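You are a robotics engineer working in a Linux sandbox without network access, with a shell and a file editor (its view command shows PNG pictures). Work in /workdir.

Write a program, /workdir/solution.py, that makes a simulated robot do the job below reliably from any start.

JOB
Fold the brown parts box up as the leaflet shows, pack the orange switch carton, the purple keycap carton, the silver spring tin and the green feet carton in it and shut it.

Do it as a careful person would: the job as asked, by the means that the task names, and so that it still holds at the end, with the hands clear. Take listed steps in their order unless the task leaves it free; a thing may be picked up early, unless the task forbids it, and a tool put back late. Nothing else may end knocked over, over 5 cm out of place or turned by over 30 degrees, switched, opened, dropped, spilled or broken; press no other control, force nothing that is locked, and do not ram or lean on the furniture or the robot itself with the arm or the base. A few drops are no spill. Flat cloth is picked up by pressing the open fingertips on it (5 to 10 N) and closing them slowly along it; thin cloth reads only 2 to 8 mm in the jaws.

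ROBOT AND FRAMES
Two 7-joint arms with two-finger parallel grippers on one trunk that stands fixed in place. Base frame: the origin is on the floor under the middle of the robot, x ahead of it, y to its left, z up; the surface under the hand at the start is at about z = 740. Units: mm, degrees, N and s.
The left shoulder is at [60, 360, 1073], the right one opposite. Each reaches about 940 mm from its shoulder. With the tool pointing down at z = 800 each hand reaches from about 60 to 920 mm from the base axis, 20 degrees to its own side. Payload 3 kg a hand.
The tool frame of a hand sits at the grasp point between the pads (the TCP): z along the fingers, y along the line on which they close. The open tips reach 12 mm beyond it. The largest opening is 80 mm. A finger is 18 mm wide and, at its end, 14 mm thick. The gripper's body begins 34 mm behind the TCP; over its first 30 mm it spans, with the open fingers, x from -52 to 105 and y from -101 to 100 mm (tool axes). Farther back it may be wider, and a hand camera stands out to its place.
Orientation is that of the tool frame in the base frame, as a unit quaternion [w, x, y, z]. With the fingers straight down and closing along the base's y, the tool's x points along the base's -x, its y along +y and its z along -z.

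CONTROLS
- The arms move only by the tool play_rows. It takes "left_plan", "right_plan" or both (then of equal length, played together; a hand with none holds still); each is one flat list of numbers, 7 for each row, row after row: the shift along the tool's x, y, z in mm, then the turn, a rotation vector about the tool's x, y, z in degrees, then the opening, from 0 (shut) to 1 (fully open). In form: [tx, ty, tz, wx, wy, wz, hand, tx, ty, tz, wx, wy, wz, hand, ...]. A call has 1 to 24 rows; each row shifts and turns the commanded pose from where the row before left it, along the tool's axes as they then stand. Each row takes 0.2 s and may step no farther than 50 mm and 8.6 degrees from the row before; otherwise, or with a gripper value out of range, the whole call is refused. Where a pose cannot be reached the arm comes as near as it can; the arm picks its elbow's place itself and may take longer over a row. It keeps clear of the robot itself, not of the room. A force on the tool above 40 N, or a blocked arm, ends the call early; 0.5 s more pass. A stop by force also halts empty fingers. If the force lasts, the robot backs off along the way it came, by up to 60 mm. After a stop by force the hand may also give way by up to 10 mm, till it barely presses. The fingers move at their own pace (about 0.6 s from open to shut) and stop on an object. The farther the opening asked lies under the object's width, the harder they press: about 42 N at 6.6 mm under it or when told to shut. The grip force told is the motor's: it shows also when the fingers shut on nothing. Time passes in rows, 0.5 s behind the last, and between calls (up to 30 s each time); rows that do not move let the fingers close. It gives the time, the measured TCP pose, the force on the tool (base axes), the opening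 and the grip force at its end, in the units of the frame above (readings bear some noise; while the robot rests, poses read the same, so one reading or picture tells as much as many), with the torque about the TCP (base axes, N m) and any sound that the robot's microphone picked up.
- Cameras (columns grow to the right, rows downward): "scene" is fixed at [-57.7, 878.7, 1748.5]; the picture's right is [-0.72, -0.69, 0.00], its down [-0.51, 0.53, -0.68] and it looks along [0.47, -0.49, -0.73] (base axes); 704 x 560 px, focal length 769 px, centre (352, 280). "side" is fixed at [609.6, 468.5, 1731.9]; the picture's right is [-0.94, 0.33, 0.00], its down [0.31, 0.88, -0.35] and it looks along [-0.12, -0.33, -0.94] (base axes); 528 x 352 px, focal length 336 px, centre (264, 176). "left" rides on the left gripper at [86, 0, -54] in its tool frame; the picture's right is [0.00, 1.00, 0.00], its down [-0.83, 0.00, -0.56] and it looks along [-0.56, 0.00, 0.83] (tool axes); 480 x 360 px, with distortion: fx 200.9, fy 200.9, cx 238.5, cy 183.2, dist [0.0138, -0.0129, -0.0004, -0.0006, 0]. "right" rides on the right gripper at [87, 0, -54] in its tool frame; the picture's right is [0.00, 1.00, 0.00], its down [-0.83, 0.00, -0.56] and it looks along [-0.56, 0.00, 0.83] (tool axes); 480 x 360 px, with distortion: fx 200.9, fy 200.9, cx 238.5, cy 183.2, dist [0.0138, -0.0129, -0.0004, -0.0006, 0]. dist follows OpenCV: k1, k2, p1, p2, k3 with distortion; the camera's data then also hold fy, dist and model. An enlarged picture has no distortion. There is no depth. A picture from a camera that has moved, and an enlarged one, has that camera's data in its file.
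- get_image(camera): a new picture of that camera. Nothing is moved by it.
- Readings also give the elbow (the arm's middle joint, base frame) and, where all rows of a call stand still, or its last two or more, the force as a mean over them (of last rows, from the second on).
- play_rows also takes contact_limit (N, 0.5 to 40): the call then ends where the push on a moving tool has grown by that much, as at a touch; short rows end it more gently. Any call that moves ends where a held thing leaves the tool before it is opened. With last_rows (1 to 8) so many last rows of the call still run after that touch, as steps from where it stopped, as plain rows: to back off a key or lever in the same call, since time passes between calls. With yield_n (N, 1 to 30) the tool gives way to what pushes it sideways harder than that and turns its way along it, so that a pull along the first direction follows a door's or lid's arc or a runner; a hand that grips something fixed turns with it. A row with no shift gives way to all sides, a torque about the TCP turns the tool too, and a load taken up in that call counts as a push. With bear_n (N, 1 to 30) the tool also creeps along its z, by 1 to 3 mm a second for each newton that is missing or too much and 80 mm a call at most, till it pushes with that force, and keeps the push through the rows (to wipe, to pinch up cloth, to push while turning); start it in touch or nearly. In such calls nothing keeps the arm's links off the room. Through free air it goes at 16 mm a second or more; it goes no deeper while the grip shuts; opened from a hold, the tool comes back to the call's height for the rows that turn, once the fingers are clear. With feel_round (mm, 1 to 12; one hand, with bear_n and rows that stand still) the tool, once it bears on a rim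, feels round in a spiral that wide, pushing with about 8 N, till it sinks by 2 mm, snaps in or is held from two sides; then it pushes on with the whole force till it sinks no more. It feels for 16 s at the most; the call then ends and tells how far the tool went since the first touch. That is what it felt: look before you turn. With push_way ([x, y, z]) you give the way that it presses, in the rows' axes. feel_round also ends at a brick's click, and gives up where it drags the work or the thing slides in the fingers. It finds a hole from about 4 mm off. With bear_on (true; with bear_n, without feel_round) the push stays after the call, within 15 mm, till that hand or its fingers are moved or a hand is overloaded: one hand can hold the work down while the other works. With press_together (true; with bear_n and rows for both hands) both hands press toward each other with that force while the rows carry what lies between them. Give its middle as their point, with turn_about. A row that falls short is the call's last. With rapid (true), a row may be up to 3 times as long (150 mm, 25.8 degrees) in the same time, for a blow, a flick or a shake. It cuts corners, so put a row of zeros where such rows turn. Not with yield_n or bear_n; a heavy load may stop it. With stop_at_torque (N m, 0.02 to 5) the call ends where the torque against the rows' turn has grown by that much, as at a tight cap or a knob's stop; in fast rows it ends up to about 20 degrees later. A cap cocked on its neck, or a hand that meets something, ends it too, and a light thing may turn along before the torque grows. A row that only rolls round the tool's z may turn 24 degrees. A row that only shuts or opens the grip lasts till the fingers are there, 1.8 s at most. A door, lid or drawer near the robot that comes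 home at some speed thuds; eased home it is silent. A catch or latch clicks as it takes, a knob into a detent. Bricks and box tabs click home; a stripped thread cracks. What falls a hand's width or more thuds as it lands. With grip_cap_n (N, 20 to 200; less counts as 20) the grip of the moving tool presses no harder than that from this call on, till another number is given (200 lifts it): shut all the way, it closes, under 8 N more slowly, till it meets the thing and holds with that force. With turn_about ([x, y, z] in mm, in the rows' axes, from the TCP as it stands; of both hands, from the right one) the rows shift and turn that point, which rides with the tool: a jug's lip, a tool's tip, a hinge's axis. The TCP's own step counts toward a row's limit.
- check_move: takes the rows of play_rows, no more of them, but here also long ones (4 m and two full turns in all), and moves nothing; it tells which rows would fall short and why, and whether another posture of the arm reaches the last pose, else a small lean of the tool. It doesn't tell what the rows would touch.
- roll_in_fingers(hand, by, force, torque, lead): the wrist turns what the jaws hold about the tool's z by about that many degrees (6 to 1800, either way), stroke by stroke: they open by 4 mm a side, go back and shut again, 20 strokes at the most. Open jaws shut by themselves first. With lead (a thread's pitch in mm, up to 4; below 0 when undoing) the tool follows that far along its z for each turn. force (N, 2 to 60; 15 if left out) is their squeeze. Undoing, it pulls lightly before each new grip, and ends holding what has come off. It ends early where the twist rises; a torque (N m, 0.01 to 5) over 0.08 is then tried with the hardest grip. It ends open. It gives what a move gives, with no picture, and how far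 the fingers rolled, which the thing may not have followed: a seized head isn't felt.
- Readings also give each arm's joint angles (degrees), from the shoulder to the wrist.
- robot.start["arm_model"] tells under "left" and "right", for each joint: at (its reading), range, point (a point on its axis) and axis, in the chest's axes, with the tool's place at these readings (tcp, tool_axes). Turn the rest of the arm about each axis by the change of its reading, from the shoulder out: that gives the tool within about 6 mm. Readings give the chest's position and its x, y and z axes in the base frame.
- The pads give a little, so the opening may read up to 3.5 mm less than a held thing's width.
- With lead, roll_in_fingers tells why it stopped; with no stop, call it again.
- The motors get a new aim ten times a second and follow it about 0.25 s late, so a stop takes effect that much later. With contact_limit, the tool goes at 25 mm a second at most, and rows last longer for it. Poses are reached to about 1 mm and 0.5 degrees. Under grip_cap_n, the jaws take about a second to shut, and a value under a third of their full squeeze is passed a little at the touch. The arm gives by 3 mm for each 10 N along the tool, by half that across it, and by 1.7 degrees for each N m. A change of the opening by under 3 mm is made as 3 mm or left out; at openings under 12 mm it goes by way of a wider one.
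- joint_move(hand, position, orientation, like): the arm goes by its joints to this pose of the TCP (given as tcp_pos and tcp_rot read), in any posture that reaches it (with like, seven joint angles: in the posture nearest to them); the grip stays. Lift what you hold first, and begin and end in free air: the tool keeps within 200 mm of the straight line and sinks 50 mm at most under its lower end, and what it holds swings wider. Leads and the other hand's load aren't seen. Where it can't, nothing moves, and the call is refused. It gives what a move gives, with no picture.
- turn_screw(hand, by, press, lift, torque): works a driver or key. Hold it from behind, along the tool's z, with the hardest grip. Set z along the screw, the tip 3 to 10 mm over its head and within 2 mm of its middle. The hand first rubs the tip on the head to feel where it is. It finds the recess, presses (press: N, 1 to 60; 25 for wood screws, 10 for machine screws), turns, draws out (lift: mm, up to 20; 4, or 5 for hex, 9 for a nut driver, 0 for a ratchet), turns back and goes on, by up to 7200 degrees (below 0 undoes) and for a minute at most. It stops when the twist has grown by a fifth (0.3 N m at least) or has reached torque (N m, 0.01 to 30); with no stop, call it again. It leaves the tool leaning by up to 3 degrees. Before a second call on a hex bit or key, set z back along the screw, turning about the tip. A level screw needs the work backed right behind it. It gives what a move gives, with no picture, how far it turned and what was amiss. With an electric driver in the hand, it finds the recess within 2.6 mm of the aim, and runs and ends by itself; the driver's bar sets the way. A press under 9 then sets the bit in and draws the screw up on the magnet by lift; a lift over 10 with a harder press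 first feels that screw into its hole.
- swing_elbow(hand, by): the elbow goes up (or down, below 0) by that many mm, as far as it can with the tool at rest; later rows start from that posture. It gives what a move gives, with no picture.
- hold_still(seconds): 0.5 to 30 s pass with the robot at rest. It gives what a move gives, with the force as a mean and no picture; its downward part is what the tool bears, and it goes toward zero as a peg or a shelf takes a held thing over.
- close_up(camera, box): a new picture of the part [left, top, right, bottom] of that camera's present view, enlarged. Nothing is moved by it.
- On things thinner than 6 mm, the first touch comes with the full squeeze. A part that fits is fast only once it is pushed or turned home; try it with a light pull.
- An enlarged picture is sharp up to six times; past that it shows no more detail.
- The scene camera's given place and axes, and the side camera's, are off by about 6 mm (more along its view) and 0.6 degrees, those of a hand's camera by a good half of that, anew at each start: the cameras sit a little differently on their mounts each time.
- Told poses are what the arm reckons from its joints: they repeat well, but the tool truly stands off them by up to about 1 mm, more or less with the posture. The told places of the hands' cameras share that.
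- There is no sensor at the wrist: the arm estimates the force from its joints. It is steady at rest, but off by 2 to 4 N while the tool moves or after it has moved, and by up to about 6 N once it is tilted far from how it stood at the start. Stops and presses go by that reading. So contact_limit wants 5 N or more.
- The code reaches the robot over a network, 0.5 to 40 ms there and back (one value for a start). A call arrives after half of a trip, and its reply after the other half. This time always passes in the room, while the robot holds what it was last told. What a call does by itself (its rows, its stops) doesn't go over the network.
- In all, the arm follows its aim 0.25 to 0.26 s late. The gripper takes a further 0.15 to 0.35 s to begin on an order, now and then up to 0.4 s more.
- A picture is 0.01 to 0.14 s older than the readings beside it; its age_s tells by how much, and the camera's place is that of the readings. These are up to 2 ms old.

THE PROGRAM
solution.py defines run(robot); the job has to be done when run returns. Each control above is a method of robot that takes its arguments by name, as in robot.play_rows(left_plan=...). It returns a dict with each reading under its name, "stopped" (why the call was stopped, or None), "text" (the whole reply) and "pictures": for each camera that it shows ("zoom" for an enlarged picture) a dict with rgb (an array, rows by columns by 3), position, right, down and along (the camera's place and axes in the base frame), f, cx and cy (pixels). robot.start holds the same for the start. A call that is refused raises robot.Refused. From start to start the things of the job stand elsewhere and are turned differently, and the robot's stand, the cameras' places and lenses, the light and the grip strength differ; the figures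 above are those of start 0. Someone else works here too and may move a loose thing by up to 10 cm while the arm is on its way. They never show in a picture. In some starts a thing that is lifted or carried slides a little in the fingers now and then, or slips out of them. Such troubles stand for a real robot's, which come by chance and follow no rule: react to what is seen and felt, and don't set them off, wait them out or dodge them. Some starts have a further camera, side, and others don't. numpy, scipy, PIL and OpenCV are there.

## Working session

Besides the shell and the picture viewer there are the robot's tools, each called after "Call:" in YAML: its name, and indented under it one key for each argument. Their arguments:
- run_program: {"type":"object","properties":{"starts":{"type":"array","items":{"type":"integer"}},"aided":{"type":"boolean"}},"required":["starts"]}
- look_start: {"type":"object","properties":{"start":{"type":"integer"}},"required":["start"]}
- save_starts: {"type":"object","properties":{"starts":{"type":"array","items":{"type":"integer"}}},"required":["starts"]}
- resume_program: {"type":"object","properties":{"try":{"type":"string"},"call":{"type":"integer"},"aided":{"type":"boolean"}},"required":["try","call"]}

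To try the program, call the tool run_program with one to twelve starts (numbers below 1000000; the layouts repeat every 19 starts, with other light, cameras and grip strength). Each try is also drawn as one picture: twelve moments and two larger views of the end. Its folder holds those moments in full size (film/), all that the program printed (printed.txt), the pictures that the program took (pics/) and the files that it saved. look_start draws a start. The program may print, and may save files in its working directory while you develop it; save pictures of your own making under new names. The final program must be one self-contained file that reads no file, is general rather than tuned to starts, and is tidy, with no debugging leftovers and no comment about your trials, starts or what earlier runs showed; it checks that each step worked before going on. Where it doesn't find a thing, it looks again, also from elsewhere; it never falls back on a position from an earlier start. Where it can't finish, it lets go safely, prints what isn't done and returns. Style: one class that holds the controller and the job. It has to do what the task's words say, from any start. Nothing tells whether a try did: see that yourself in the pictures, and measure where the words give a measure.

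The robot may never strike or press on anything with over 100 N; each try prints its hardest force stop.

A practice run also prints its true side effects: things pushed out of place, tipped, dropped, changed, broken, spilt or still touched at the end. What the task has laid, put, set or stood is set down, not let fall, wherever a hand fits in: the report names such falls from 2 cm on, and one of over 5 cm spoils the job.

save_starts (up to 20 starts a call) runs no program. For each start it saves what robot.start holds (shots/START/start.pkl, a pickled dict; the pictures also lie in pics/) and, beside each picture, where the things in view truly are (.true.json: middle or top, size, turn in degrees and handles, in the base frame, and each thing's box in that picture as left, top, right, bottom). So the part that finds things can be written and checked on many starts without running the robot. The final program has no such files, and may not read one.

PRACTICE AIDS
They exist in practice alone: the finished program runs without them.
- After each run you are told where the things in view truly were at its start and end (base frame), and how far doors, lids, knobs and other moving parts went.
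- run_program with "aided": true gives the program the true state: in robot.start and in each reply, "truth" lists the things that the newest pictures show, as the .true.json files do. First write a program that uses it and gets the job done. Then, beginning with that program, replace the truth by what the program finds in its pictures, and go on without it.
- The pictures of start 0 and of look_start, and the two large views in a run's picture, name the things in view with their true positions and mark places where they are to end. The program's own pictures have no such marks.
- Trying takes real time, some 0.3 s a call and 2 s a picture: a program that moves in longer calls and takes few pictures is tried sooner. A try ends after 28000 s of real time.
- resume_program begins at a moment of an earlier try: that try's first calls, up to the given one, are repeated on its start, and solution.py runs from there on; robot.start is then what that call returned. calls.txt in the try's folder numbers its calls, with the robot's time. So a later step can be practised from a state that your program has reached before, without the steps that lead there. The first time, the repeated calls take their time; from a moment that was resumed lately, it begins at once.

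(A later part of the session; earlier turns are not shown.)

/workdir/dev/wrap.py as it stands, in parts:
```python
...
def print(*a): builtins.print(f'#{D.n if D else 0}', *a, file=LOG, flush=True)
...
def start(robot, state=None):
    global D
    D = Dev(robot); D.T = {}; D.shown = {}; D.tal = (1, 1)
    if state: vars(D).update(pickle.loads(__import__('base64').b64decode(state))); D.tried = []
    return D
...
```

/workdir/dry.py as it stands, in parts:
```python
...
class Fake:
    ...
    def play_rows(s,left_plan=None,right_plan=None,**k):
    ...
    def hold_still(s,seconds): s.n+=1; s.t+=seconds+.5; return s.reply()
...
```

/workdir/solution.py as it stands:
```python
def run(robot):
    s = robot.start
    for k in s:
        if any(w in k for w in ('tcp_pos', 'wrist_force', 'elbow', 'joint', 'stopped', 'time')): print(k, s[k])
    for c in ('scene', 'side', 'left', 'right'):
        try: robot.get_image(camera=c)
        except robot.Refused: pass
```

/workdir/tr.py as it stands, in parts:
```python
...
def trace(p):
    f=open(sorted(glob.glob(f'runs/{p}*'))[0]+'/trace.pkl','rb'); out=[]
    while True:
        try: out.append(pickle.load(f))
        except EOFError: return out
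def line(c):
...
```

```bash
cd /workdir && cat tr.py | head -30; ls -d runs/156_start* runs/149_start* | tr '\n' ' '; sed -n 1,60p dev/wrap.py | cut -c1-220
```

```text
"""tr.py run_dir_prefix from to : per-call trace"""
import sys,glob,pickle,numpy as np
from scipy.spatial.transform import Rotation as Rot
np.set_printoptions(precision=1,suppress=True,linewidth=200)
def trace(p):
    f=open(sorted(glob.glob(f'runs/{p}*'))[0]+'/trace.pkl','rb'); out=[]
    while True:
        try: out.append(pickle.load(f))
        except EOFError: return out
def line(c):
    r=c['reply']; s=f"#{c['n']} {c['who'][0]}"
    if c['control']!='play_rows': s+=' '+c['control']
    b=c['box'] if c['box'] is not None else np.zeros(3); B=Rot.from_euler('z',-b[2],degrees=True).as_matrix()
    for h in('left','right'):
        if h+'_plan' in c['args'] and c['control']=='play_rows':
            p,R,o=c['aim'][h]; t=B@(p+12*R[:,2]-[b[0],b[1],740])
            s+=f" {h[0]}{len(c['args'][h+'_plan'])//7} {t.round()} lag{B@(np.array(r[h+'_tcp_pos'])-p)} w{r[h+'_gripper_width']} F{(B@np.array(r[h+'_wrist_force'])).round()}"
    for k in r:
        if k in('stopped','heard') and r[k] or 'reach' in k: s+=f' {k}:{str(r[k])[:70]}'
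    import re
    return re.sub(r'\.(?=[ \]])','',re.sub(' +',' ',s)).replace('[ ','[').replace(' ]',']')
if __name__=='__main__':
    for c in trace(sys.argv[1]):
        if int(sys.argv[2])<=c['n']<=int(sys.argv[3]) and c['control']!='get_image':
            print(line(c))
            if len(sys.argv)>4: print(c['text'])
runs/149_start6005 runs/149_start6008 runs/149_start6009 runs/149_start6010 runs/149_start6011 runs/149_start6013 runs/149_start6014 runs/149_start6015 runs/149_start6018 runs/149_start6020 runs/156_start4008 runs/156_start5006 runs/156_start7001 runs/156_start7006 

# ---- development wrapper
import builtins, pickle, sys, traceback
np.set_printoptions(precision=1, suppress=True, linewidth=200)
LOG = open('log.txt', 'w'); TRACE = open('trace.pkl', 'wb')
def print(*a): builtins.print(f'#{D.n if D else 0}', *a, file=LOG, flush=True)
D = None
def short(n): return ''.join(w[0] for w in n.split()) if ' ' in n else n
class Dev(BoxPacker):
    keys = (); n = 0; k = 0; carrying = None; step = ''
    def pick(s, name):
        s.carrying = None; r = super().pick(name); s.carrying = name; return r
    def achieve(s, what, *a, **k):
        s.step = what; super().achieve(what, *a, **k)
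    def call(s, control, **a):
        s.n += 1; r = super().call(control, **a)
        if r.get('heard'): print('HEARD', r['heard'])
        odd = [k for k in r if k not in s.robot.start and k not in ('heard', 'truth', 'stopped') and k not in s.keys and control != 'check_move']
        odd = [k for k in odd if 'joints allow' not in k and 'stopped in' not in k and 'mean' not in k and k != 'taken']
        if odd: s.keys = (*s.keys, *odd); print('KEY', [(k, str(r[k])[:150]) for k in odd])
        f = sys._getframe(1); who = []
        while f: who.append(f.f_code.co_name); f = f.f_back
        pickle.dump(dict(n=s.n, control=control, args=a, who=[w for w in who if w not in ('call', 'play', 'move', 'nudge', 'travel')][:3], aim=dict(s.aim), box=s.box,
                         reply={k: v for k, v in r.items() if k not in ('pictures', 'truth', 'text')}, text=r['text'][:1500] if control != 'get_image' else ''), TRACE); TRACE.flush()
        if control == 'get_image':
            for t in r.get('truth', []):
                name = t['name'].replace('brown parts box ', ''); old = s.T.get(name)
                if old and 'now' not in t and 'brown' not in t['name'] and np.linalg.norm(vec(*t['centre']) - old['centre']) > 12 and (t['name'] != s.carrying or t.get('tilt', 0) % 180 > 3) and t['name'] not in s.packed:
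                s.T[name] = t
        return r
    def true_box(s):
        b = s.T.get('brown parts box')
        if not b: return vec(0, 0, 0), {}
        return vec(*b['centre'][:2], b['yaw']), {n: s.T[n]['now'] for n in CREASES if n in s.T}
    def photograph(s, hand):
        v = super().photograph(hand); s.k += 1; s.last_k = s.k
        keep = {k: (v[k].round().astype('u1') if k == 'rgb' else v[k]) for k in ('hand', 'K', 'eye', 'axes', 'rgb', 'hidden')}
        pickle.dump((keep, s.T, s.state()), open(f'v{s.k:03d}.pkl', 'wb'))
        return v
    def state(s): return {k: v for k, v in vars(s).items() if k not in ('robot', 'readings', 'T', 'tried') and not callable(v)}
    def report(s, t):
        b, a = s.true_box(); e = s.box - b; e[2] = wrap(e[2])
        ch = [f"{short(n)}={a[n]:.0f}" + (f"/{s.angle[n]:.0f}" if abs(a[n] - s.angle[n]) > 5 else '') for n in a if abs(a[n] - s.shown.get(n, 0)) > 6 or abs(a[n] - s.angle[n]) > 10]
        s.shown = {**s.shown, **a}
        odd = np.abs(e).max() > 3 or s.tal[0] < .8 * s.tal[1]
        if odd or ch or not s.step.startswith('pack'): print(f"v{s.k} {short(s.step or t)} {s.box.round().astype(int).tolist()}".replace(', ', ','), f'ERR {e} {s.tal}' if odd else '', *ch)
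    def fit_box(s, *a, **k):
        r = super().fit_box(*a, **k); s.tal = r[2]; s.fitted = r[0]; return r
    def survey(s):
        super().survey(); s.report('survey'); pickle.dump({k: getattr(s, k) for k in KEEP}, open(f's{s.n}.pkl', 'wb')); print('table', s.edge, s.leaflet, s.tray, s.tray_middle)
    def inspect(s, *a):
        super().inspect(*a); s.report('insp')
        pickle.dump({k: getattr(s, k) for k in KEEP}, open(f's{s.n}.pkl', 'wb'))
    def approach(s, hand, *a, **k):
        u = s.untouched; s.fitted = s.box
        try: super().approach(hand, *a, **k)
        finally:
            d = s.fitted - s.box if u else 0
            if u and (s.tal[0] < .6 * s.tal[1] or np.linalg.norm(d) > 2.7): print('  appr', hand[0], f'v{s.k}', d, s.tal)
```

```bash
cd /workdir && cp solution_159.py solution.py && ls runs/160_start9015/pics runs/161_start9015/pics | grep png | tr '\n' ' '; python3 - <<'E'
from PIL import Image
import glob
fs=[f for f in sorted(glob.glob('runs/161_start9015/pics/*.png')) if '/000' not in f]
ims=[Image.open(f).convert('RGB') for f in fs]; ims=[i.resize((int(i.width*400/i.height),400)) for i in ims]
m=Image.new('RGB',(sum(i.width for i in ims),400)); x=0
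for i in ims: m.paste(i,(x,0)); x+=i.width
m.save('tmp/o2.png')
E
python3 - <<'E'
import sys,glob,os; sys.path.insert(0,'.')
from tr import *
for d in sorted(glob.glob('runs/149_start*')+glob.glob('runs/156_start*'))[:14:2]:
    T=trace(os.path.basename(d)); idx=[i for i,c in enumerate(T) if c['who'][:2]==['front_held','__exit__'] or c['who'][0]=='front_held']
    i=idx[-1]
    print(os.path.basename(d),[ (T[j]['who'][0],np.round(T[j]['reply']['right_joint angles']).astype(int).tolist(),np.round(T[j]['reply']['right_wrist_force']).tolist()) for j in (idx[-2],i-1,i)], round(T[i]['reply']['time']-T[i-1]['reply']['time'],1))
E
```

```text
624_scene.png 625_side.png 626_left.png 627_right.png 623_scene.png 624_side.png 625_left.png 626_right.png 149_start6005 [('front_held', [29, 38, 12, 109, 116, 15, -141], [-0.0, -1.0, 18.0]), ('raise_lid', [29, 38, 12, 109, 116, 15, -141], [-0.0, -1.0, 18.0]), ('front_held', [26, 23, 11, 126, 116, 19, -142], [-1.0, 1.0, 0.0])] 3.1
149_start6009 [('front_held', [9, 47, 35, 101, 109, 2, -147], [1.0, 1.0, 16.0]), ('raise_lid', [8, 48, 36, 101, 109, 1, -148], [-1.0, 1.0, 14.0]), ('front_held', [-2, 32, 39, 119, 111, 7, -148], [2.0, 2.0, 0.0])] 3.1
149_start6011 [('front_held', [24, 39, 17, 108, 118, 12, -145], [2.0, -2.0, 15.0]), ('raise_lid', [24, 39, 17, 108, 118, 12, -144], [1.0, -1.0, 16.0]), ('front_held', [20, 23, 16, 126, 117, 17, -144], [1.0, 1.0, -0.0])] 3.1
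149_start6014 [('front_held', [18, 41, 25, 107, 120, 9, -151], [-0.0, -3.0, 12.0]), ('raise_lid', [16, 41, 26, 107, 120, 8, -152], [-1.0, -2.0, 14.0]), ('front_held', [9, 26, 28, 125, 119, 13, -150], [0.0, -2.0, 0.0])] 3.9
149_start6018 [('front_held', [19, 41, 24, 106, 119, 9, -149], [-3.0, 2.0, 14.0]), ('raise_lid', [19, 41, 24, 106, 119, 9, -149], [-4.0, 2.0, 15.0]), ('front_held', [13, 25, 25, 124, 119, 14, -148], [-4.0, 4.0, -1.0])] 3.1
156_start4008 [('front_held', [18, 41, 25, 108, 119, 9, -150], [3.0, -3.0, 15.0]), ('raise_lid', [17, 41, 26, 107, 119, 8, -151], [1.0, -2.0, 12.0]), ('front_held', [10, 25, 28, 125, 118, 13, -148], [3.0, 1.0, 1.0])] 3.1
156_start7001 [('front_held', [23, 39, 19, 108, 116, 12, -144], [-3.0, 0.0, 17.0]), ('raise_lid', [24, 39, 18, 108, 117, 13, -145], [-4.0, -1.0, 15.0]), ('front_held', [19, 24, 18, 126, 116, 17, -144], [-3.0, 1.0, -2.0])] 3.1
```

View /workdir/tmp/o2.png

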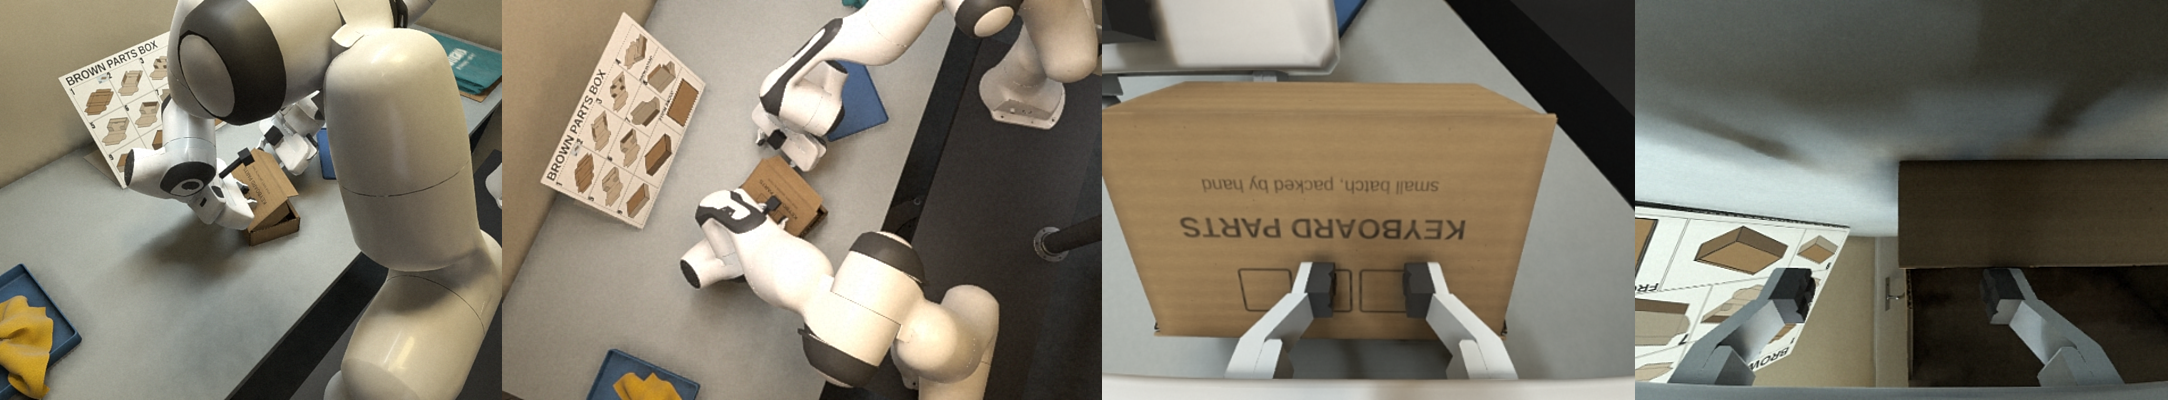

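```bash
cd /workdir && cat > tmp/lift.py <<'E'
import numpy as np
from scipy.spatial.transform import Rotation
def run(robot):
    w,*xyz=robot.start['right_tcp_rot']; R=Rotation.from_quat([*xyz,w]).as_matrix()
    B=Rotation.from_euler('z',-25,degrees=True).as_matrix()
    for moves in PLAN:
        plan=[]
        for m in moves: plan+=[*(R.T@B@np.array(m,float)),0,0,0,1]
        r=robot.play_rows(right_plan=plan)
        print(r['time'],r['stopped'],r['right_tcp_pos'],r['right_wrist_force'],r['right_ft_torque'],r['right_joint angles'])
E
(cat tmp/lift.py; echo "PLAN=[[(0,0,5.75)]*2+[(0,-8.8,.4)]*5+[(0,-5.8,7)]*6]") > solution.py
```

```text
(no output)
```

Call:
resume_program:
  try: "159_start9015"
  call: 567

```text
start 9015: the program ran to its end; ended at 931 s after 1 calls; force stops 0; side effects: parts box lid is still touched; picture: runs/162_start9015/film.png
truly, at the start (base frame, mm): brown parts box middle [470.0, 262.0, 741.0], turned -133.0 degrees; orange switch carton middle [456.0, -127.0, 754.0], turned -45.0 degrees; brown parts box inside top [471.0, 260.0, 743.0], turned -133.0 degrees; purple keycap carton middle [464.0, -248.0, 753.0], turned -52.0 degrees; silver spring tin middle [397.0, -174.0, 753.0], turned -48.0 degrees; green feet carton middle [523.0, -201.0, 753.0], turned -42.0 degrees; blue order tray middle [458.0, -186.0, 746.0], turned -48.0 degrees; brown parts box back wall middle [533.0, 202.0, 741.0], turned to -0.0 degrees (shut 90.0, open 0.0); brown parts box right back ear middle [449.0, 115.0, 741.0], turned to 0.0 degrees (shut 90.0, open 0.0); brown parts box right side middle [387.0, 173.0, 741.0], turned to 0.0 degrees (shut 90.0, open 0.0); brown parts box lid middle [591.0, 147.0, 741.0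], turned to -0.0 degrees (shut 90.0, open 0.0); brown parts box right lid wing middle [518.0, 65.0, 741.0], turned to 0.0 degrees (shut 90.0, open 0.0); brown parts box front wall middle [407.0, 321.0, 741.0], turned to -0.0 degrees (shut 90.0, open 0.0); brown parts box left back ear middle [615.0, 291.0, 741.0], turned to 0.0 degrees (shut 90.0, open 0.0); brown parts box right front ear middle [323.0, 234.0, 741.0], turned to -0.0 degrees (shut 90.0, open 0.0); brown parts box left side middle [553.0, 350.0, 741.0], turned to 0.0 degrees (shut 90.0, open 0.0)
truly, at the end (base frame, mm): brown parts box middle [498.0, 151.0, 741.0], turned -25.0 degrees; brown parts box lid middle [506.0, 166.0, 826.0], turned to 50.9 degrees (shut 90.0, open 0.0); brown parts box back wall middle [524.0, 206.0, 766.0], turned to 90.5 degrees (shut 90.0, open 0.0); brown parts box left lid wing middle [417.0, 193.0, 814.0], turned to 90.5 degrees (shut 90.0, open 0.0); brown parts box left back ear middle [460.0, 233.0, 766.0], turned to 90.0 degrees (shut 90.0, open 0.0); brown parts box lid flap middle [479.0, 110.0, 852.0], turned to 66.0 degrees (shut 90.0, open 0.0); brown parts box left side middle [411.0, 192.0, 766.0], turned to 89.2 degrees (shut 90.0, open 0.0); brown parts box wall top middle [474.0, 98.0, 791.0], turned to 88.0 degrees (shut 90.0, open 0.0); brown parts box right back ear middle [586.0, 174.0, 766.0], turned to 90.1 degrees (shut 90.0, open 0.0); brown parts box inner wall middle [475.0, 101.0, 767.0], turned to 91.1 degrees (shut 90.0, open 0.0); brown parts box right lid wing middle [583.0, 115.0, 814.0], turned to 89.9 degrees (shut 90.0, open 0.0); brown parts box front wall middle [472.0, 95.0, 766.0], turned to 89.4 degrees (shut 90.0, open 0.0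); brown parts box right side middle [586.0, 110.0, 766.0], turned to 89.2 degrees (shut 90.0, open 0.0); blue order tray middle [458.0, -186.0, 746.0], turned -48.0 degrees; parts box leaflet middle [905.0, 132.0, 873.0], turned -88.0 degrees
truly, parts that move: brown parts box back wall turns from 90 (shut) to 0 (open) degrees: -0 at the start, -0 to 90.5 on the way, 90.5 at the end; brown parts box right back ear turns from 90 (shut) to 0 (open) degrees: 0 at the start, 0 to 90.1 on the way, 90.1 at the end; brown parts box right side turns from 90 (shut) to 0 (open) degrees: 0 at the start, 0 to 89.2 on the way, 89.2 at the end; brown parts box lid turns from 90 (shut) to 0 (open) degrees: -0 at the start, -0 to 50.9 on the way, 50.9 at the end; brown parts box right lid wing turns from 90 (shut) to 0 (open) degrees: 0 at the start, 0 to 89.9 on the way, 89.9 at the end; brown parts box front wall turns from 90 (shut) to 0 (open) degrees: -0 at the start, -0 to 90.5 on the way, 89.4 at the end; brown parts box left back ear turns from 90 (shut) to 0 (open) degrees: 0 at the start, 0 to 90 on the way, 90 at the end; brown parts box right front ear turns from 90 (shut) to 0 (open) degrees: -0 at the start, -0 to -0 on the way, -0 at the end
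930.7 None [526.6, -19.1, 854.4] [1.5, 1.0, -2.1] [-0.1, 0.17, -0.27] [19.1, 23.5, 18.1, 125.7, 116.6, 16.5, -144.1]
```

```bash
cd /workdir && cat > solution.py <<'E'
import numpy as np, time
from scipy.spatial.transform import Rotation
def run(robot):
    w,*xyz=robot.start['right_tcp_rot']; R=Rotation.from_quat([*xyz,w]).as_matrix()
    def go(moves,tag):
        plan=[]
        for m in moves: plan+=[*(R.T@np.array(m,float)),0,0,0,1]
        r=robot.play_rows(right_plan=plan)
        if r['stopped']: print(tag,r['time'],r['stopped'][:60],r['right_tcp_pos'],r['right_wrist_force'])
        return r
    F=[go([(0,0,0)]*4,'rest')['right_wrist_force'][2] for _ in range(15)]; print('rest',F)
    F=[]
    for k in range(25):
        r=go([(0,0,5.75)]*2,'lift')
        if r['stopped']: break
        r=go([(0,0,-11.5/8)]*8,'down'); F.append(r['right_wrist_force'][2])
        if r['stopped']: break
        robot.hold_still(seconds=0.5+k%5*3)
    print(F,r['right_joint angles'],r['right_ft_torque'])
E
```

```text
(no output)
```

Call:
resume_program:
  try: "159_start9015"
  call: 567

```text
start 9015: the program ran to its end; ended at 1200 s after 90 calls; force stops 0; side effects: parts box roll is still touched; parts box lid is still touched; picture: runs/163_start9015/film.png
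truly, at the start (base frame, mm): brown parts box middle [470.0, 262.0, 741.0], turned -133.0 degrees; orange switch carton middle [456.0, -127.0, 754.0], turned -45.0 degrees; brown parts box inside top [471.0, 260.0, 743.0], turned -133.0 degrees; purple keycap carton middle [464.0, -248.0, 753.0], turned -52.0 degrees; silver spring tin middle [397.0, -174.0, 753.0], turned -48.0 degrees; green feet carton middle [523.0, -201.0, 753.0], turned -42.0 degrees; blue order tray middle [458.0, -186.0, 746.0], turned -48.0 degrees; brown parts box back wall middle [533.0, 202.0, 741.0], turned to -0.0 degrees (shut 90.0, open 0.0); brown parts box right back ear middle [449.0, 115.0, 741.0], turned to 0.0 degrees (shut 90.0, open 0.0); brown parts box right side middle [387.0, 173.0, 741.0], turned to 0.0 degrees (shut 90.0, open 0.0); brown parts box lid middle [591.0, 147.0, 741.0], turned to -0.0 degrees (shut 90.0, open 0.0); brown parts box right lid wing middle [518.0, 65.0, 741.0], turned to 0.0 degrees (shut 90.0, open 0.0); brown parts box front wall middle [407.0, 321.0, 741.0], turned to -0.0 degrees (shut 90.0, open 0.0); brown parts box left back ear middle [615.0, 291.0, 741.0], turned to 0.0 degrees (shut 90.0, open 0.0); brown parts box right front ear middle [323.0, 234.0, 741.0], turned to -0.0 degrees (shut 90.0, open 0.0); brown parts box left side middle [553.0, 350.0, 741.0], turned to 0.0 degrees (shut 90.0, open 0.0)
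truly, at the end (base frame, mm): brown parts box middle [498.0, 150.0, 741.0], turned -24.0 degrees; brown parts box lid middle [506.0, 166.0, 826.0], turned to 50.4 degrees (shut 90.0, open 0.0); brown parts box right lid wing middle [584.0, 116.0, 814.0], turned to 89.6 degrees (shut 90.0, open 0.0); brown parts box back wall middle [524.0, 206.0, 766.0], turned to 90.5 degrees (shut 90.0, open 0.0); brown parts box left lid wing middle [416.0, 192.0, 814.0], turned to 90.2 degrees (shut 90.0, open 0.0); brown parts box lid flap middle [480.0, 110.0, 853.0], turned to 65.8 degrees (shut 90.0, open 0.0); brown parts box wall top middle [474.0, 97.0, 791.0], turned to 87.7 degrees (shut 90.0, open 0.0); brown parts box front wall middle [473.0, 94.0, 766.0], turned to 89.4 degrees (shut 90.0, open 0.0); brown parts box inner wall middle [476.0, 101.0, 767.0], turned to 91.4 degrees (shut 90.0, open 0.0); brown parts box left side middle [410.0, 190.0, 766.0], turned to 89.1 degrees (shut 90.0, open 0.0); blue order tray middle [458.0, -186.0, 746.0], turned -48.0 degrees; parts box leaflet middle [905.0, 132.0, 873.0], turned -88.0 degrees
truly, parts that move: brown parts box back wall turns from 90 (shut) to 0 (open) degrees: -0 at the start, -0 to 90.5 on the way, 90.5 at the end; brown parts box right back ear turns from 90 (shut) to 0 (open) degrees: 0 at the start, 0 to 0 on the way, 0 at the end; brown parts box right side turns from 90 (shut) to 0 (open) degrees: 0 at the start, 0 to 89.2 on the way, 89.1 at the end; brown parts box lid turns from 90 (shut) to 0 (open) degrees: -0 at the start, -0 to 51.3 on the way, 50.4 at the end; brown parts box right lid wing turns from 90 (shut) to 0 (open) degrees: 0 at the start, 0 to 89.9 on the way, 89.6 at the end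; brown parts box front wall turns from 90 (shut) to 0 (open) degrees: -0 at the start, -0 to 90.5 on the way, 89.4 at the end; brown parts box left back ear turns from 90 (shut) to 0 (open) degrees: 0 at the start, 0 to 0 on the way, 0 at the end; brown parts box right front ear turns from 90 (shut) to 0 (open) degrees: -0 at the start, -0 to -0 on the way, -0 at the end
rest [13.0, 12.8, 13.0, 12.9, 12.9, 12.8, 12.8, 12.9, 13.0, 12.8, 13.0, 13.0, 12.9, 13.0, 13.0]
[12.6, 11.3, 12.2, 10.5, 10.8, 8.9, 10.3, 8.9, 8.1, 8.2, 7.1, 8.8, 7.1, 5.2, 5.4, 5.0, 4.1, 4.8, 5.0, 4.2, 2.1, 2.2, 3.5, 4.5, 2.0] [24.2, 38.6, 18.3, 108.6, 119.5, 11.2, -146.8] [-0.18, 0.4, 0.27]
```

```bash
cd /workdir && cat > solution.py <<'E'
def run(robot):
    print(robot.start['left_gripper_width'])
    r=robot.play_rows(left_plan=[0,0,0,0,0,0,1]*6)
    print(r['text'][:1500])
E
python3 - <<'E'
import sys,glob,os; sys.path.insert(0,'.')
from tr import *
T=trace('156_start7001'); idx=[i for i,c in enumerate(T) if c['who'][0]=='front_held']
for c in T[idx[-2]:idx[-1]+4]: print(round(c['reply']['time'],1),line(c),np.round(c['reply']['right_wrist_force']))
E
```

```text
956.6 #590 front_held r7 [97 -55 51] lag[0.4 1.2 7.1] w79.8 F[-3 -1 17] [-3.  0. 17.]
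962.0 #591 hover l24 [-22 286 192] lag[-0.4 0.3 0.7] w32.3 F[1 1 1] [-2. -1. 16.]
963.3 #592 raise_lid l4 [-22 286 23] lag[0.4 -0.1 1.6] w32.3 F[2 2 2] [-2. -1. 17.]
965.4 #593 raise_lid l8 [-22 206 23] lag[-0.2 -0.3 0.2] w32.3 F[2 3 2] [-2. -1. 16.]
970.8 #594 raise_lid l24 [-22 32 86] lag[0.3 0.9 2.1] w32.3 F[2 3 9] [-3. -1. 15.]
971.7 #595 raise_lid l2 [-22 27 81] lag[0.4 1.3 1.6] w32.3 F[3 5 7] [-3. -1. 15.]
974.3 #596 raise_lid l6 [-22 27 81] lag[0.5 1.8 2.3] w79.8 F[2 4 3] [-4. -1. 15.]
977.4 #597 front_held r13 [97 -134 106] lag[-0.1 -0.1 -0.9] w79.7 F[-3 -1 -2] [-3.  1. -2.]
980.8 #598 hover r14 [52 -126 164] lag[0.2 -0.6 -0.7] w55.7 F[-2 -1 -2] [-2.  0. -2.]
981.7 #599 steer_flap l2 [-22 22 76] lag[0.2 1.3 1.2] w79.8 F[3 3 7] [-2.  0. -2.]
984.6 #600 steer_flap r12 [52 -46 108] lag[0 0.2 0] w55.7 F[-4 -0 -1] [-4.  2. -1.]
```

Call:
resume_program:
  try: "159_start9015"
  call: 567

```text
start 9015: the program ran to its end; ended at 929 s after 1 calls; force stops 1, the hardest at 40 N; side effects: parts box roll is still touched; parts box lid is still touched; picture: runs/164_start9015/film.png
truly, at the start (base frame, mm): brown parts box middle [470.0, 262.0, 741.0], turned -133.0 degrees; orange switch carton middle [456.0, -127.0, 754.0], turned -45.0 degrees; brown parts box inside top [471.0, 260.0, 743.0], turned -133.0 degrees; purple keycap carton middle [464.0, -248.0, 753.0], turned -52.0 degrees; silver spring tin middle [397.0, -174.0, 753.0], turned -48.0 degrees; green feet carton middle [523.0, -201.0, 753.0], turned -42.0 degrees; blue order tray middle [458.0, -186.0, 746.0], turned -48.0 degrees; brown parts box back wall middle [533.0, 202.0, 741.0], turned to -0.0 degrees (shut 90.0, open 0.0); brown parts box right back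 ear middle [449.0, 115.0, 741.0], turned to 0.0 degrees (shut 90.0, open 0.0); brown parts box right side middle [387.0, 173.0, 741.0], turned to 0.0 degrees (shut 90.0, open 0.0); brown parts box lid middle [591.0, 147.0, 741.0], turned to -0.0 degrees (shut 90.0, open 0.0); brown parts box right lid wing middle [518.0, 65.0, 741.0], turned to 0.0 degrees (shut 90.0, open 0.0); brown parts box front wall middle [407.0, 321.0, 741.0], turned to -0.0 degrees (shut 90.0, open 0.0); brown parts box left back ear middle [615.0, 291.0, 741.0], turned to 0.0 degrees (shut 90.0, open 0.0); brown parts box right front ear middle [323.0, 234.0, 741.0], turned to -0.0 degrees (shut 90.0, open 0.0); brown parts box left side middle [553.0, 350.0, 741.0], turned to 0.0 degrees (shut 90.0, open 0.0)
truly, at the end (base frame, mm): brown parts box middle [498.0, 151.0, 741.0], turned -25.0 degrees; green feet carton middle [442.0, 175.0, 752.0], turned -116.0 degrees; brown parts box lid middle [506.0, 168.0, 828.0], turned to 47.9 degrees (shut 90.0, open 0.0); brown parts box back wall middle [524.0, 207.0, 766.0], turned to 90.5 degrees (shut 90.0, open 0.0); brown parts box right lid wing middle [584.0, 117.0, 817.0], turned to 89.9 degrees (shut 90.0, open 0.0); brown parts box right side middle [586.0, 110.0, 766.0], turned to 89.2 degrees (shut 90.0, open 0.0); brown parts box left lid wing middle [417.0, 194.0, 817.0], turned to 90.5 degrees (shut 90.0, open 0.0); brown parts box lid flap middle [481.0, 113.0, 857.0], turned to 65.7 degrees (shut 90.0, open 0.0); brown parts box wall top middle [474.0, 98.0, 791.0], turned to 87.8 degrees (shut 90.0, open 0.0); brown parts box front wall middle [473.0, 95.0, 766.0], turned to 89.5 degrees (shut 90.0, open 0.0); brown parts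 box inner wall middle [476.0, 101.0, 767.0], turned to 91.4 degrees (shut 90.0, open 0.0); brown parts box left side middle [411.0, 191.0, 766.0], turned to 89.2 degrees (shut 90.0, open 0.0); blue order tray middle [458.0, -186.0, 746.0], turned -48.0 degrees; parts box leaflet middle [905.0, 132.0, 873.0], turned -88.0 degrees
truly, parts that move: brown parts box back wall turns from 90 (shut) to 0 (open) degrees: -0 at the start, -0 to 90.5 on the way, 90.5 at the end; brown parts box right back ear turns from 90 (shut) to 0 (open) degrees: 0 at the start, 0 to 0 on the way, 0 at the end; brown parts box right side turns from 90 (shut) to 0 (open) degrees: 0 at the start, 0 to 89.2 on the way, 89.2 at the end; brown parts box lid turns from 90 (shut) to 0 (open) degrees: -0 at the start, -0 to 50.4 on the way, 47.9 at the end; brown parts box right lid wing turns from 90 (shut) to 0 (open) degrees: 0 at the start, 0 to 89.9 on the way, 89.9 at the end; brown parts box front wall turns from 90 (shut) to 0 (open) degrees: -0 at the start, -0 to 90.5 on the way, 89.5 at the end; brown parts box left back ear turns from 90 (shut) to 0 (open) degrees: 0 at the start, 0 to 0 on the way, 0 at the end; brown parts box right front ear turns from 90 (shut) to 0 (open) degrees: -0 at the start, -0 to -0 on the way, -0 at the end
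31.6
time: 929.1
left_tcp_pos: [495.6, 195.4, 830.4]
left_tcp_rot: [-0.388, -0.479, 0.747, -0.248]
left_wrist_force: [4.3, 7.2, 0.8]
left_mean force: [4.66, 5.52, 1.31]
left_ft_torque: [-0.38, 0.6, -0.03]
left_gripper_width: 79.6
left_grip_force: 0.0
left_joint angles: [-4.0, 25.7, 8.6, 128.8, 53.6, 64.1, 28.4]
left_elbow: [271.2, 362.0, 1322.0]
right_tcp_pos: [561.1, 50.8, 804.7]
right_tcp_rot: [0.317, -0.496, 0.78, 0.214]
right_wrist_force: [1.7, -0.8, -0.1]
right_mean force: [1.89, -1.08, 13.26]
right_ft_torque: [-0.02, 0.22, -0.08]
right_gripper_width: 79.6
right_grip_force: 0.0
right_joint angles: [23.0, 39.0, 18.9, 108.7, 116.0, 12.1, -143.9]
right_elbow: [288.0, -234.0, 1269.0]
left joints allow a turn about the tool's z of: [310.0, -90.0]
chest position: [-0.3, -0.0, 1073.1]
chest axes: [[1.0, 0.0, 0.0001], [0.0, 1.0, 0.0], [-0.0001, 0.0, 1.0]]
stops so far: 1, the hardest at 40 N
stopped in row 1 (right hand): the force on the tool passed its limit at 40 N (the readings are from after the stop); the commanded pose is now the measured one
```

```bash
cd /workdir && cat > solution.py <<'E'
import numpy as np
from scipy.spatial.transform import Rotation
def run(robot):
    w,*xyz=robot.start['right_tcp_rot']; R=Rotation.from_quat([*xyz,w]).as_matrix()
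    def grip(ws):
        plan=[]
        for w in ws: plan+=[0,0,0,0,0,0,w/80]
        r=robot.play_rows(left_plan=plan)
        if r['stopped']:
            robot.play_rows(right_plan=[*(R.T@[0,0,-1.3]),0,0,0,1]*5)
            robot.play_rows(left_plan=plan[-7:]*2)
        return bool(r['stopped']),r
    for tag,up in (('slow',np.linspace(36,80,12)),('fast',[80]*6),('slow',np.linspace(36,80,12)),('fast',[80]*6)):
        out=[]
        for k in range(14):
            t=robot.hold_still(seconds=0.5)['time']; s,r=grip(up); c,_=grip(np.linspace(76,32,12)); out.append((int(s),int(c),round(r['right_wrist_force'][2])))
        print(tag,round(r['time']-t,1),out)
E
```

```text
(no output)
```

Call:
resume_program:
  try: "159_start9015"
  call: 567

```text
start 9015: the program ran to its end; ended at 1331 s after 168 calls; force stops 0; side effects: parts box front is still touched; parts box roll is still touched; parts box lid is still touched; picture: runs/165_start9015/film.png
truly, at the start (base frame, mm): brown parts box middle [470.0, 262.0, 741.0], turned -133.0 degrees; orange switch carton middle [456.0, -127.0, 754.0], turned -45.0 degrees; brown parts box inside top [471.0, 260.0, 743.0], turned -133.0 degrees; purple keycap carton middle [464.0, -248.0, 753.0], turned -52.0 degrees; silver spring tin middle [397.0, -174.0, 753.0], turned -48.0 degrees; green feet carton middle [523.0, -201.0, 753.0], turned -42.0 degrees; blue order tray middle [458.0, -186.0, 746.0], turned -48.0 degrees; brown parts box back wall middle [533.0, 202.0, 741.0], turned to -0.0 degrees (shut 90.0, open 0.0); brown parts box right back ear middle [449.0, 115.0, 741.0], turned to 0.0 degrees (shut 90.0, open 0.0); brown parts box right side middle [387.0, 173.0, 741.0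], turned to 0.0 degrees (shut 90.0, open 0.0); brown parts box lid middle [591.0, 147.0, 741.0], turned to -0.0 degrees (shut 90.0, open 0.0); brown parts box right lid wing middle [518.0, 65.0, 741.0], turned to 0.0 degrees (shut 90.0, open 0.0); brown parts box front wall middle [407.0, 321.0, 741.0], turned to -0.0 degrees (shut 90.0, open 0.0); brown parts box left back ear middle [615.0, 291.0, 741.0], turned to 0.0 degrees (shut 90.0, open 0.0); brown parts box right front ear middle [323.0, 234.0, 741.0], turned to -0.0 degrees (shut 90.0, open 0.0); brown parts box left side middle [553.0, 350.0, 741.0], turned to 0.0 degrees (shut 90.0, open 0.0)
truly, at the end (base frame, mm): brown parts box middle [499.0, 153.0, 741.0], turned -25.0 degrees; brown parts box lid middle [506.0, 167.0, 824.0], turned to 52.8 degrees (shut 90.0, open 0.0); brown parts box right lid wing middle [584.0, 116.0, 812.0], turned to 89.5 degrees (shut 90.0, open 0.0); brown parts box back wall middle [525.0, 208.0, 766.0], turned to 90.5 degrees (shut 90.0, open 0.0); brown parts box right side middle [587.0, 112.0, 766.0], turned to 89.1 degrees (shut 90.0, open 0.0); brown parts box left lid wing middle [417.0, 194.0, 812.0], turned to 90.1 degrees (shut 90.0, open 0.0); brown parts box lid flap middle [479.0, 109.0, 849.0], turned to 62.6 degrees (shut 90.0, open 0.0); brown parts box wall top middle [474.0, 99.0, 791.0], turned to 87.6 degrees (shut 90.0, open 0.0); brown parts box left side middle [411.0, 194.0, 766.0], turned to 89.1 degrees (shut 90.0, open 0.0); brown parts box front wall middle [473.0, 96.0, 766.0], turned to 89.4 degrees (shut 90.0, open 0.0); brown parts box inner wall middle [476.0, 103.0, 767.0], turned to 91.5 degrees (shut 90.0, open 0.0); blue order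 tray middle [458.0, -186.0, 746.0], turned -48.0 degrees; parts box leaflet middle [905.0, 132.0, 873.0], turned -88.0 degrees
truly, parts that move: brown parts box back wall turns from 90 (shut) to 0 (open) degrees: -0 at the start, -0 to 90.5 on the way, 90.5 at the end; brown parts box right back ear turns from 90 (shut) to 0 (open) degrees: 0 at the start, 0 to 0 on the way, 0 at the end; brown parts box right side turns from 90 (shut) to 0 (open) degrees: 0 at the start, 0 to 89.2 on the way, 89.1 at the end; brown parts box lid turns from 90 (shut) to 0 (open) degrees: -0 at the start, -0 to 53.8 on the way, 52.8 at the end; brown parts box right lid wing turns from 90 (shut) to 0 (open) degrees: 0 at the start, 0 to 89.9 on the way, 89.5 at the end; brown parts box front wall turns from 90 (shut) to 0 (open) degrees: -0 at the start, -0 to 90.5 on the way, 89.4 at the end; brown parts box left back ear turns from 90 (shut) to 0 (open) degrees: 0 at the start, 0 to 0 on the way, 0 at the end; brown parts box right front ear turns from 90 (shut) to 0 (open) degrees: -0 at the start, -0 to -0 on the way, -0 at the end
slow 3.1 [(0, 0, 13), (0, 0, 13), (0, 0, 13), (0, 0, 13), (0, 0, 13), (0, 0, 13), (0, 0, 13), (0, 0, 13), (0, 0, 12), (0, 0, 13), (0, 0, 13), (0, 0, 13), (0, 0, 12), (0, 0, 12)]
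fast 2.5 [(0, 0, 12), (0, 0, 12), (0, 0, 12), (0, 0, 12), (0, 0, 12), (0, 0, 12), (0, 0, 12), (0, 0, 12), (0, 0, 12), (0, 0, 12), (0, 0, 12), (0, 0, 12), (0, 0, 12), (0, 0, 12)]
slow 3.2 [(0, 0, 13), (0, 0, 12), (0, 0, 12), (0, 0, 12), (0, 0, 12), (0, 0, 12), (0, 0, 12), (0, 0, 12), (0, 0, 12), (0, 0, 12), (0, 0, 12), (0, 0, 12), (0, 0, 12), (0, 0, 12)]
fast 2.3 [(0, 0, 12), (0, 0, 12), (0, 0, 12), (0, 0, 12), (0, 0, 12), (0, 0, 12), (0, 0, 12), (0, 0, 12), (0, 0, 12), (0, 0, 12), (0, 0, 12), (0, 0, 12), (0, 0, 12), (0, 0, 12)]
```

```bash
cd /workdir && cat > solution.py <<'E'
import numpy as np
def run(robot):
    print(robot.start['left_gripper_width'],robot.start['right_wrist_force'])
    r=robot.play_rows(left_plan=[v for w in np.linspace(36,80,12) for v in (0,0,0,0,0,0,w/80)])
    print(r['stopped'],r['left_gripper_width'],r['right_wrist_force'])
E
for d in 159_start9011 158_start8023; do echo $d; awk 'NR>=60 && NR<=112{printf "%s:%.1f:%s ", $1,$2-p,substr($4,1,1)} {p=$2}' runs/$d/calls.txt; echo; done; grep -n "def stand_up" -A34 solution_159.py; grep -n "def pin(" -A16 solution_159.py;  grep -n "def crease(" -A26 solution_159.py
```

```text
159_start9011
60:1.2:p 61:1.9:p 62:3.2:p 63:3.1:p 64:2.5:p 65:0.9:p 66:1.7:p 67:5.3:p 68:3.3:p 69:4.6:h 70:2.5:p 71:1.6:p 72:1.5:p 73:0.7:p 74:1.1:p 75:1.1:p 76:1.5:p 77:1.5:p 78:0.8:p 79:3.1:p 80:1.0:p 81:4.3:p 82:7.5:h 83:2.5:p 84:1.5:p 85:1.5:p 86:0.9:p 87:2.9:p 88:0.0:g 89:0.0:g 90:2.0:j 91:1.6:j 92:1.7:p 93:4.4:p 94:0.1:g 95:0.0:g 96:1.2:p 97:1.5:p 98:5.3:p 99:1.9:p 100:0.7:p 101:1.3:p 102:0.9:p 103:0.7:p 104:3.5:p 105:0.0:g 106:0.1:g 107:1.1:j 108:1.0:j 109:1.8:j 110:1.5:j 111:0.1:c 112:1.7:p 
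158_start8023
60:1.1:p 61:2.3:p 62:0.0:g 63:0.0:g 64:2.8:j 65:1.5:j 66:1.8:p 67:4.2:p 68:0.1:g 69:0.0:g 70:1.2:p 71:1.2:p 72:5.3:p 73:2.0:p 74:0.7:p 75:1.2:p 76:0.7:p 77:0.8:p 78:3.5:p 79:0.1:g 80:0.0:g 81:1.1:j 82:0.8:j 83:1.7:j 84:1.7:j 85:0.0:c 86:1.8:p 87:3.3:p 88:3.1:p 89:0.1:g 90:0.0:g 91:2.0:p 92:1.5:p 93:1.6:p 94:0.7:p 95:1.0:p 96:1.1:p 97:2.0:p 98:3.1:p 99:3.2:p 100:2.5:p 101:1.0:p 102:1.7:p 103:5.4:p 104:3.3:p 105:4.6:h 106:2.5:p 107:1.7:p 108:1.5:p 109:0.8:p 110:1.9:p 111:1.9:p 112:1.5:p 
929:    def stand_up(self, names):
930-        """Raise and crease one of these flat panels, with the hands in the roles that give them most room."""
931-        role = self.choose_role(names)
932-        self.tried.append(role)
933-        holder = other(role.worker)
934-        self.stand_aside(holder)
935-        self.hover(role.worker, self.waiting(role), 130)
936-        if self.angle[role.name] < 28:
937-            self.pin(holder, self.pinning(role, 68))
938-            self.angle[role.name] = 42
939-            self.lift_edge(role)
940-            self.unpin(holder, 30)
941-        self.pin(holder, self.pinning(role, 30))
942-        self.angle[role.name] = 81 if 'side' in role.name else 90
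943-        self.crease(role)
944-        self.unpin(holder)
945-
946-    def choose_role(self, names):
947-        """The best way to raise one of these panels that the arms can take; it leaves them in the posture for it."""
948-        for swing in (55, 0):
949-            self.spread_elbows(swing)
950-            for role in self.roles(names):
951-                if self.can_play(self.rehearsal(role)):
952-                    return role
953-        raise Impasse(f'the arms cannot get at the {" or the ".join(names)}')
954-
955-    def roles(self, names):
956-        """The ways to raise these panels, the best first. The holder can only slant while nothing stands."""
957-        stances = [(0, 0)]
958-        if max(self.angle.values()) < 60:
959-            stances += [(slant, y) for slant in (60, -60) for y in (0, 35, -35)]
960-        roles = [Role(name, worker, camera, slant, y if 'side' in name else 182) for name in names
961-                 for worker in HANDS for camera in (270, 90) for slant, y in stances]
962-        roles = [role for role in roles if not role.slant or abs(self.pinning(role, 68)[0][1]) < 40]
963-        return sorted(roles, key=self.room, reverse=True)
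849:    def pin(self, hand, pose):
850-        self.approach(hand, pose, 115)
851-        self.move(hand, [shifted(pose, 4 * Z)])
852-        free = self.force(hand)[2]
853-        self.move(hand, [shifted(pose, -0.5 * Z)], 1)
854-        self.move(hand, [shifted(pose, -9 * Z)], 2)
855-        push = max(self.force(hand)[2] - free, 10)
856-        self.nudge(hand, -Z * np.clip(9 * (23 / push - 1), 0, 5), step=2)
857-
858-    def unpin(self, hand, height=88):
859-        self.nudge(hand, (self.lag(hand)[2] + 5) * Z, step=3)
860-        self.rise(hand, height)
861-
862-    @staticmethod
863-    def on_side(s, tilt, y=0, lean=0, camera=270):
864-        """The pose that pinches the side wall at s, which stands at the angle `tilt`."""
865-        out, up = 25 * circle(tilt)
165:    def crease(self):
166-        return vec(PANELS[self.name][1][0], self.y, 0)
167-
168-    @property
169-    def sign(self):
170-        return np.sign(self.crease[0])
171-
172-    @property
173-    def outward(self):
174-        return PANELS[self.name][2]
175-
176-    @property
177-    def length(self):
178-        return 49.2 if 'side' in self.name else 40.7
179-
180-
181-class Setback(Exception):
182-    """A step did not go as planned and may be tried again."""
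183-
184-
185-class Impasse(Exception):
186-    """The job cannot be finished."""
187-
188-
189-class BoxPacker:
190-    def __init__(self, robot):
191-        self.robot = robot
--
1055:    def crease(self, role):
1056-        """Push a raised panel well past upright and hold it there, so that it springs back to upright."""
1057-        hand, peak = role.worker, 140 if 'side' in role.name else 154
1058-        self.hover(hand, self.beside(role, 17))
1059-        self.move(hand, [shifted(self.beside(role, 17), 35 * Z), self.beside(role)])
1060-        self.move(hand, [self.on_face(role, angle) for angle in np.linspace(38, peak, 16)], 6)
1061-        self.wait(7)
1062-        self.move(hand, [self.on_face(role, angle) for angle in np.linspace(peak, 75, 10)], 10)
1063-        self.rise(hand)
1064-
1065-    def fold_ears(self, side):
1066-        """Pinch each ear of a side and turn it in round its crease, while the other hand holds the other side."""
1067-        s, holder = -HANDS[side], other(side)
1068-        c, n = circle(83)
1069-        up, inward = vec(s * c, 0, n), vec(-s * n, 0, c)
1070-
1071-        def at(t, angle, opening=0, back=0):
1072-            along = t * Y * circle(angle)[0] + inward * circle(angle)[1]
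1073-            R = np.column_stack([-along, np.cross(up, along), -up])
1074-            return tip(vec(s * 96.5, t * 58, CARD / 2) + 39 * along + (32 + back) * up, R, opening)
1075-
1076-        self.spread_elbows(55)
1077-        self.pinch(holder, self.on_side(-s, 77), press=3)
1078-        for t, name in ((-1, f'{side} front ear'), (1, f'{side} back ear')):
1079-            start = self.angle[name]
1080-            if start < 65:
1081-                self.pinch(side, at(t, start), opening=32)
```

Call:
resume_program:
  try: "159_start9013"
  call: 567

```text
start 9013: the program ran to its end; ended at 925 s after 1 calls; force stops 0; side effects: parts box roll is still touched; parts box lid is still touched; picture: runs/166_start9013/film.png
truly, at the start (base frame, mm): brown parts box middle [555.0, 113.0, 741.0], turned -99.0 degrees; orange switch carton middle [617.0, -130.0, 754.0], turned -69.0 degrees; brown parts box inside top [556.0, 112.0, 743.0], turned -99.0 degrees; purple keycap carton middle [574.0, -244.0, 753.0], turned -76.0 degrees; silver spring tin middle [543.0, -149.0, 753.0], turned -72.0 degrees; green feet carton middle [648.0, -225.0, 753.0], turned -66.0 degrees; teal t-shirt middle [579.0, -586.0, 786.0], its own corners (two of the hem, then the upper outer ends) [[677.0, -629.0, 742.0], [645.0, -610.0, 741.0], [676.0, -546.0, 770.0], [675.0, -560.0, 744.0]], the middle of its top edge [520.0, -564.0, 819.0], 12% lying open; blue order tray middle [595.0, -184.0, 746.0], turned -72.0 degrees; brown parts box back wall middle [640.0, 99.0, 741.0], turned to -0.0 degrees (shut 90.0, open 0.0); brown parts box left side middle [574.0, 232.0, 741.0], turned to 0.0 degrees (shut 90.0, open 0.0); brown parts box front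 wall middle [470.0, 127.0, 741.0], turned to -0.0 degrees (shut 90.0, open 0.0); brown parts box left back ear middle [659.0, 218.0, 741.0], turned to 0.0 degrees (shut 90.0, open 0.0); brown parts box right side middle [535.0, -7.0, 741.0], turned to 0.0 degrees (shut 90.0, open 0.0); brown parts box lid middle [720.0, 85.0, 741.0], turned to -0.0 degrees (shut 90.0, open 0.0); brown parts box wall top middle [442.0, 131.0, 741.0], turned to -0.0 degrees (shut 90.0, open 0.0); brown parts box right back ear middle [620.0, -21.0, 741.0], turned to 0.0 degrees (shut 90.0, open 0.0)
truly, at the end (base frame, mm): brown parts box middle [499.0, 151.0, 741.0], turned -25.0 degrees; orange switch carton middle [510.0, 174.0, 753.0], turned 155.0 degrees; brown parts box inside top [500.0, 153.0, 743.0], turned -25.0 degrees; purple keycap carton middle [490.0, 132.0, 752.0], turned -24.0 degrees; silver spring tin middle [557.0, 123.0, 752.0], turned -72.0 degrees; green feet carton middle [442.0, 178.0, 752.0], turned -115.0 degrees; brown parts box lid middle [507.0, 168.0, 828.0], turned to 47.7 degrees (shut 90.0, open 0.0); brown parts box right front ear middle [537.0, 70.0, 766.0], turned to 89.6 degrees (shut 90.0, open 0.0); brown parts box right lid wing middle [585.0, 117.0, 817.0], turned to 90.6 degrees (shut 90.0, open 0.0); brown parts box back wall middle [525.0, 207.0, 766.0], turned to 90.5 degrees (shut 90.0, open 0.0); brown parts box right side middle [587.0, 111.0, 766.0], turned to 89.2 degrees (shut 90.0, open 0.0); brown parts box left lid wing middle [418.0, 194.0, 817.0], turned to 90.7 degrees (shut 90.0, open 0.0); brown parts box left back ear middle [461.0, 233.0, 766.0], turned to 90.0 degrees (shut 90.0, open 0.0); brown parts box lid flap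 middle [482.0, 113.0, 858.0], turned to 65.7 degrees (shut 90.0, open 0.0); brown parts box wall top middle [475.0, 98.0, 791.0], turned to 89.2 degrees (shut 90.0, open 0.0); brown parts box front wall middle [474.0, 95.0, 766.0], turned to 89.5 degrees (shut 90.0, open 0.0)
truly, parts that move: brown parts box back wall turns from 90 (shut) to 0 (open) degrees: -0 at the start, -1.1 to 90.9 on the way, 90.5 at the end; brown parts box left side turns from 90 (shut) to 0 (open) degrees: 0 at the start, 0 to 139 on the way, 89.2 at the end; brown parts box front wall turns from 90 (shut) to 0 (open) degrees: -0 at the start, -0 to 91.1 on the way, 89.5 at the end; brown parts box left back ear turns from 90 (shut) to 0 (open) degrees: 0 at the start, -9.2 to 144.9 on the way, 90 at the end; brown parts box right side turns from 90 (shut) to 0 (open) degrees: 0 at the start, 0 to 139.2 on the way, 89.2 at the end; brown parts box lid turns from 90 (shut) to 0 (open) degrees: -0 at the start, -0.4 to 49.6 on the way, 47.7 at the end; brown parts box wall top turns from 90 (shut) to 0 (open) degrees: -0 at the start, -0 to 95.7 on the way, 89.2 at the end; brown parts box right back ear turns from 90 (shut) to 0 (open) degrees: 0 at the start, -9.6 to 145.3 on the way, 84.5 at the end
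31.7 [-1.2, -1.0, 14.8]
None 79.4 [-1.4, -0.7, 14.7]
```

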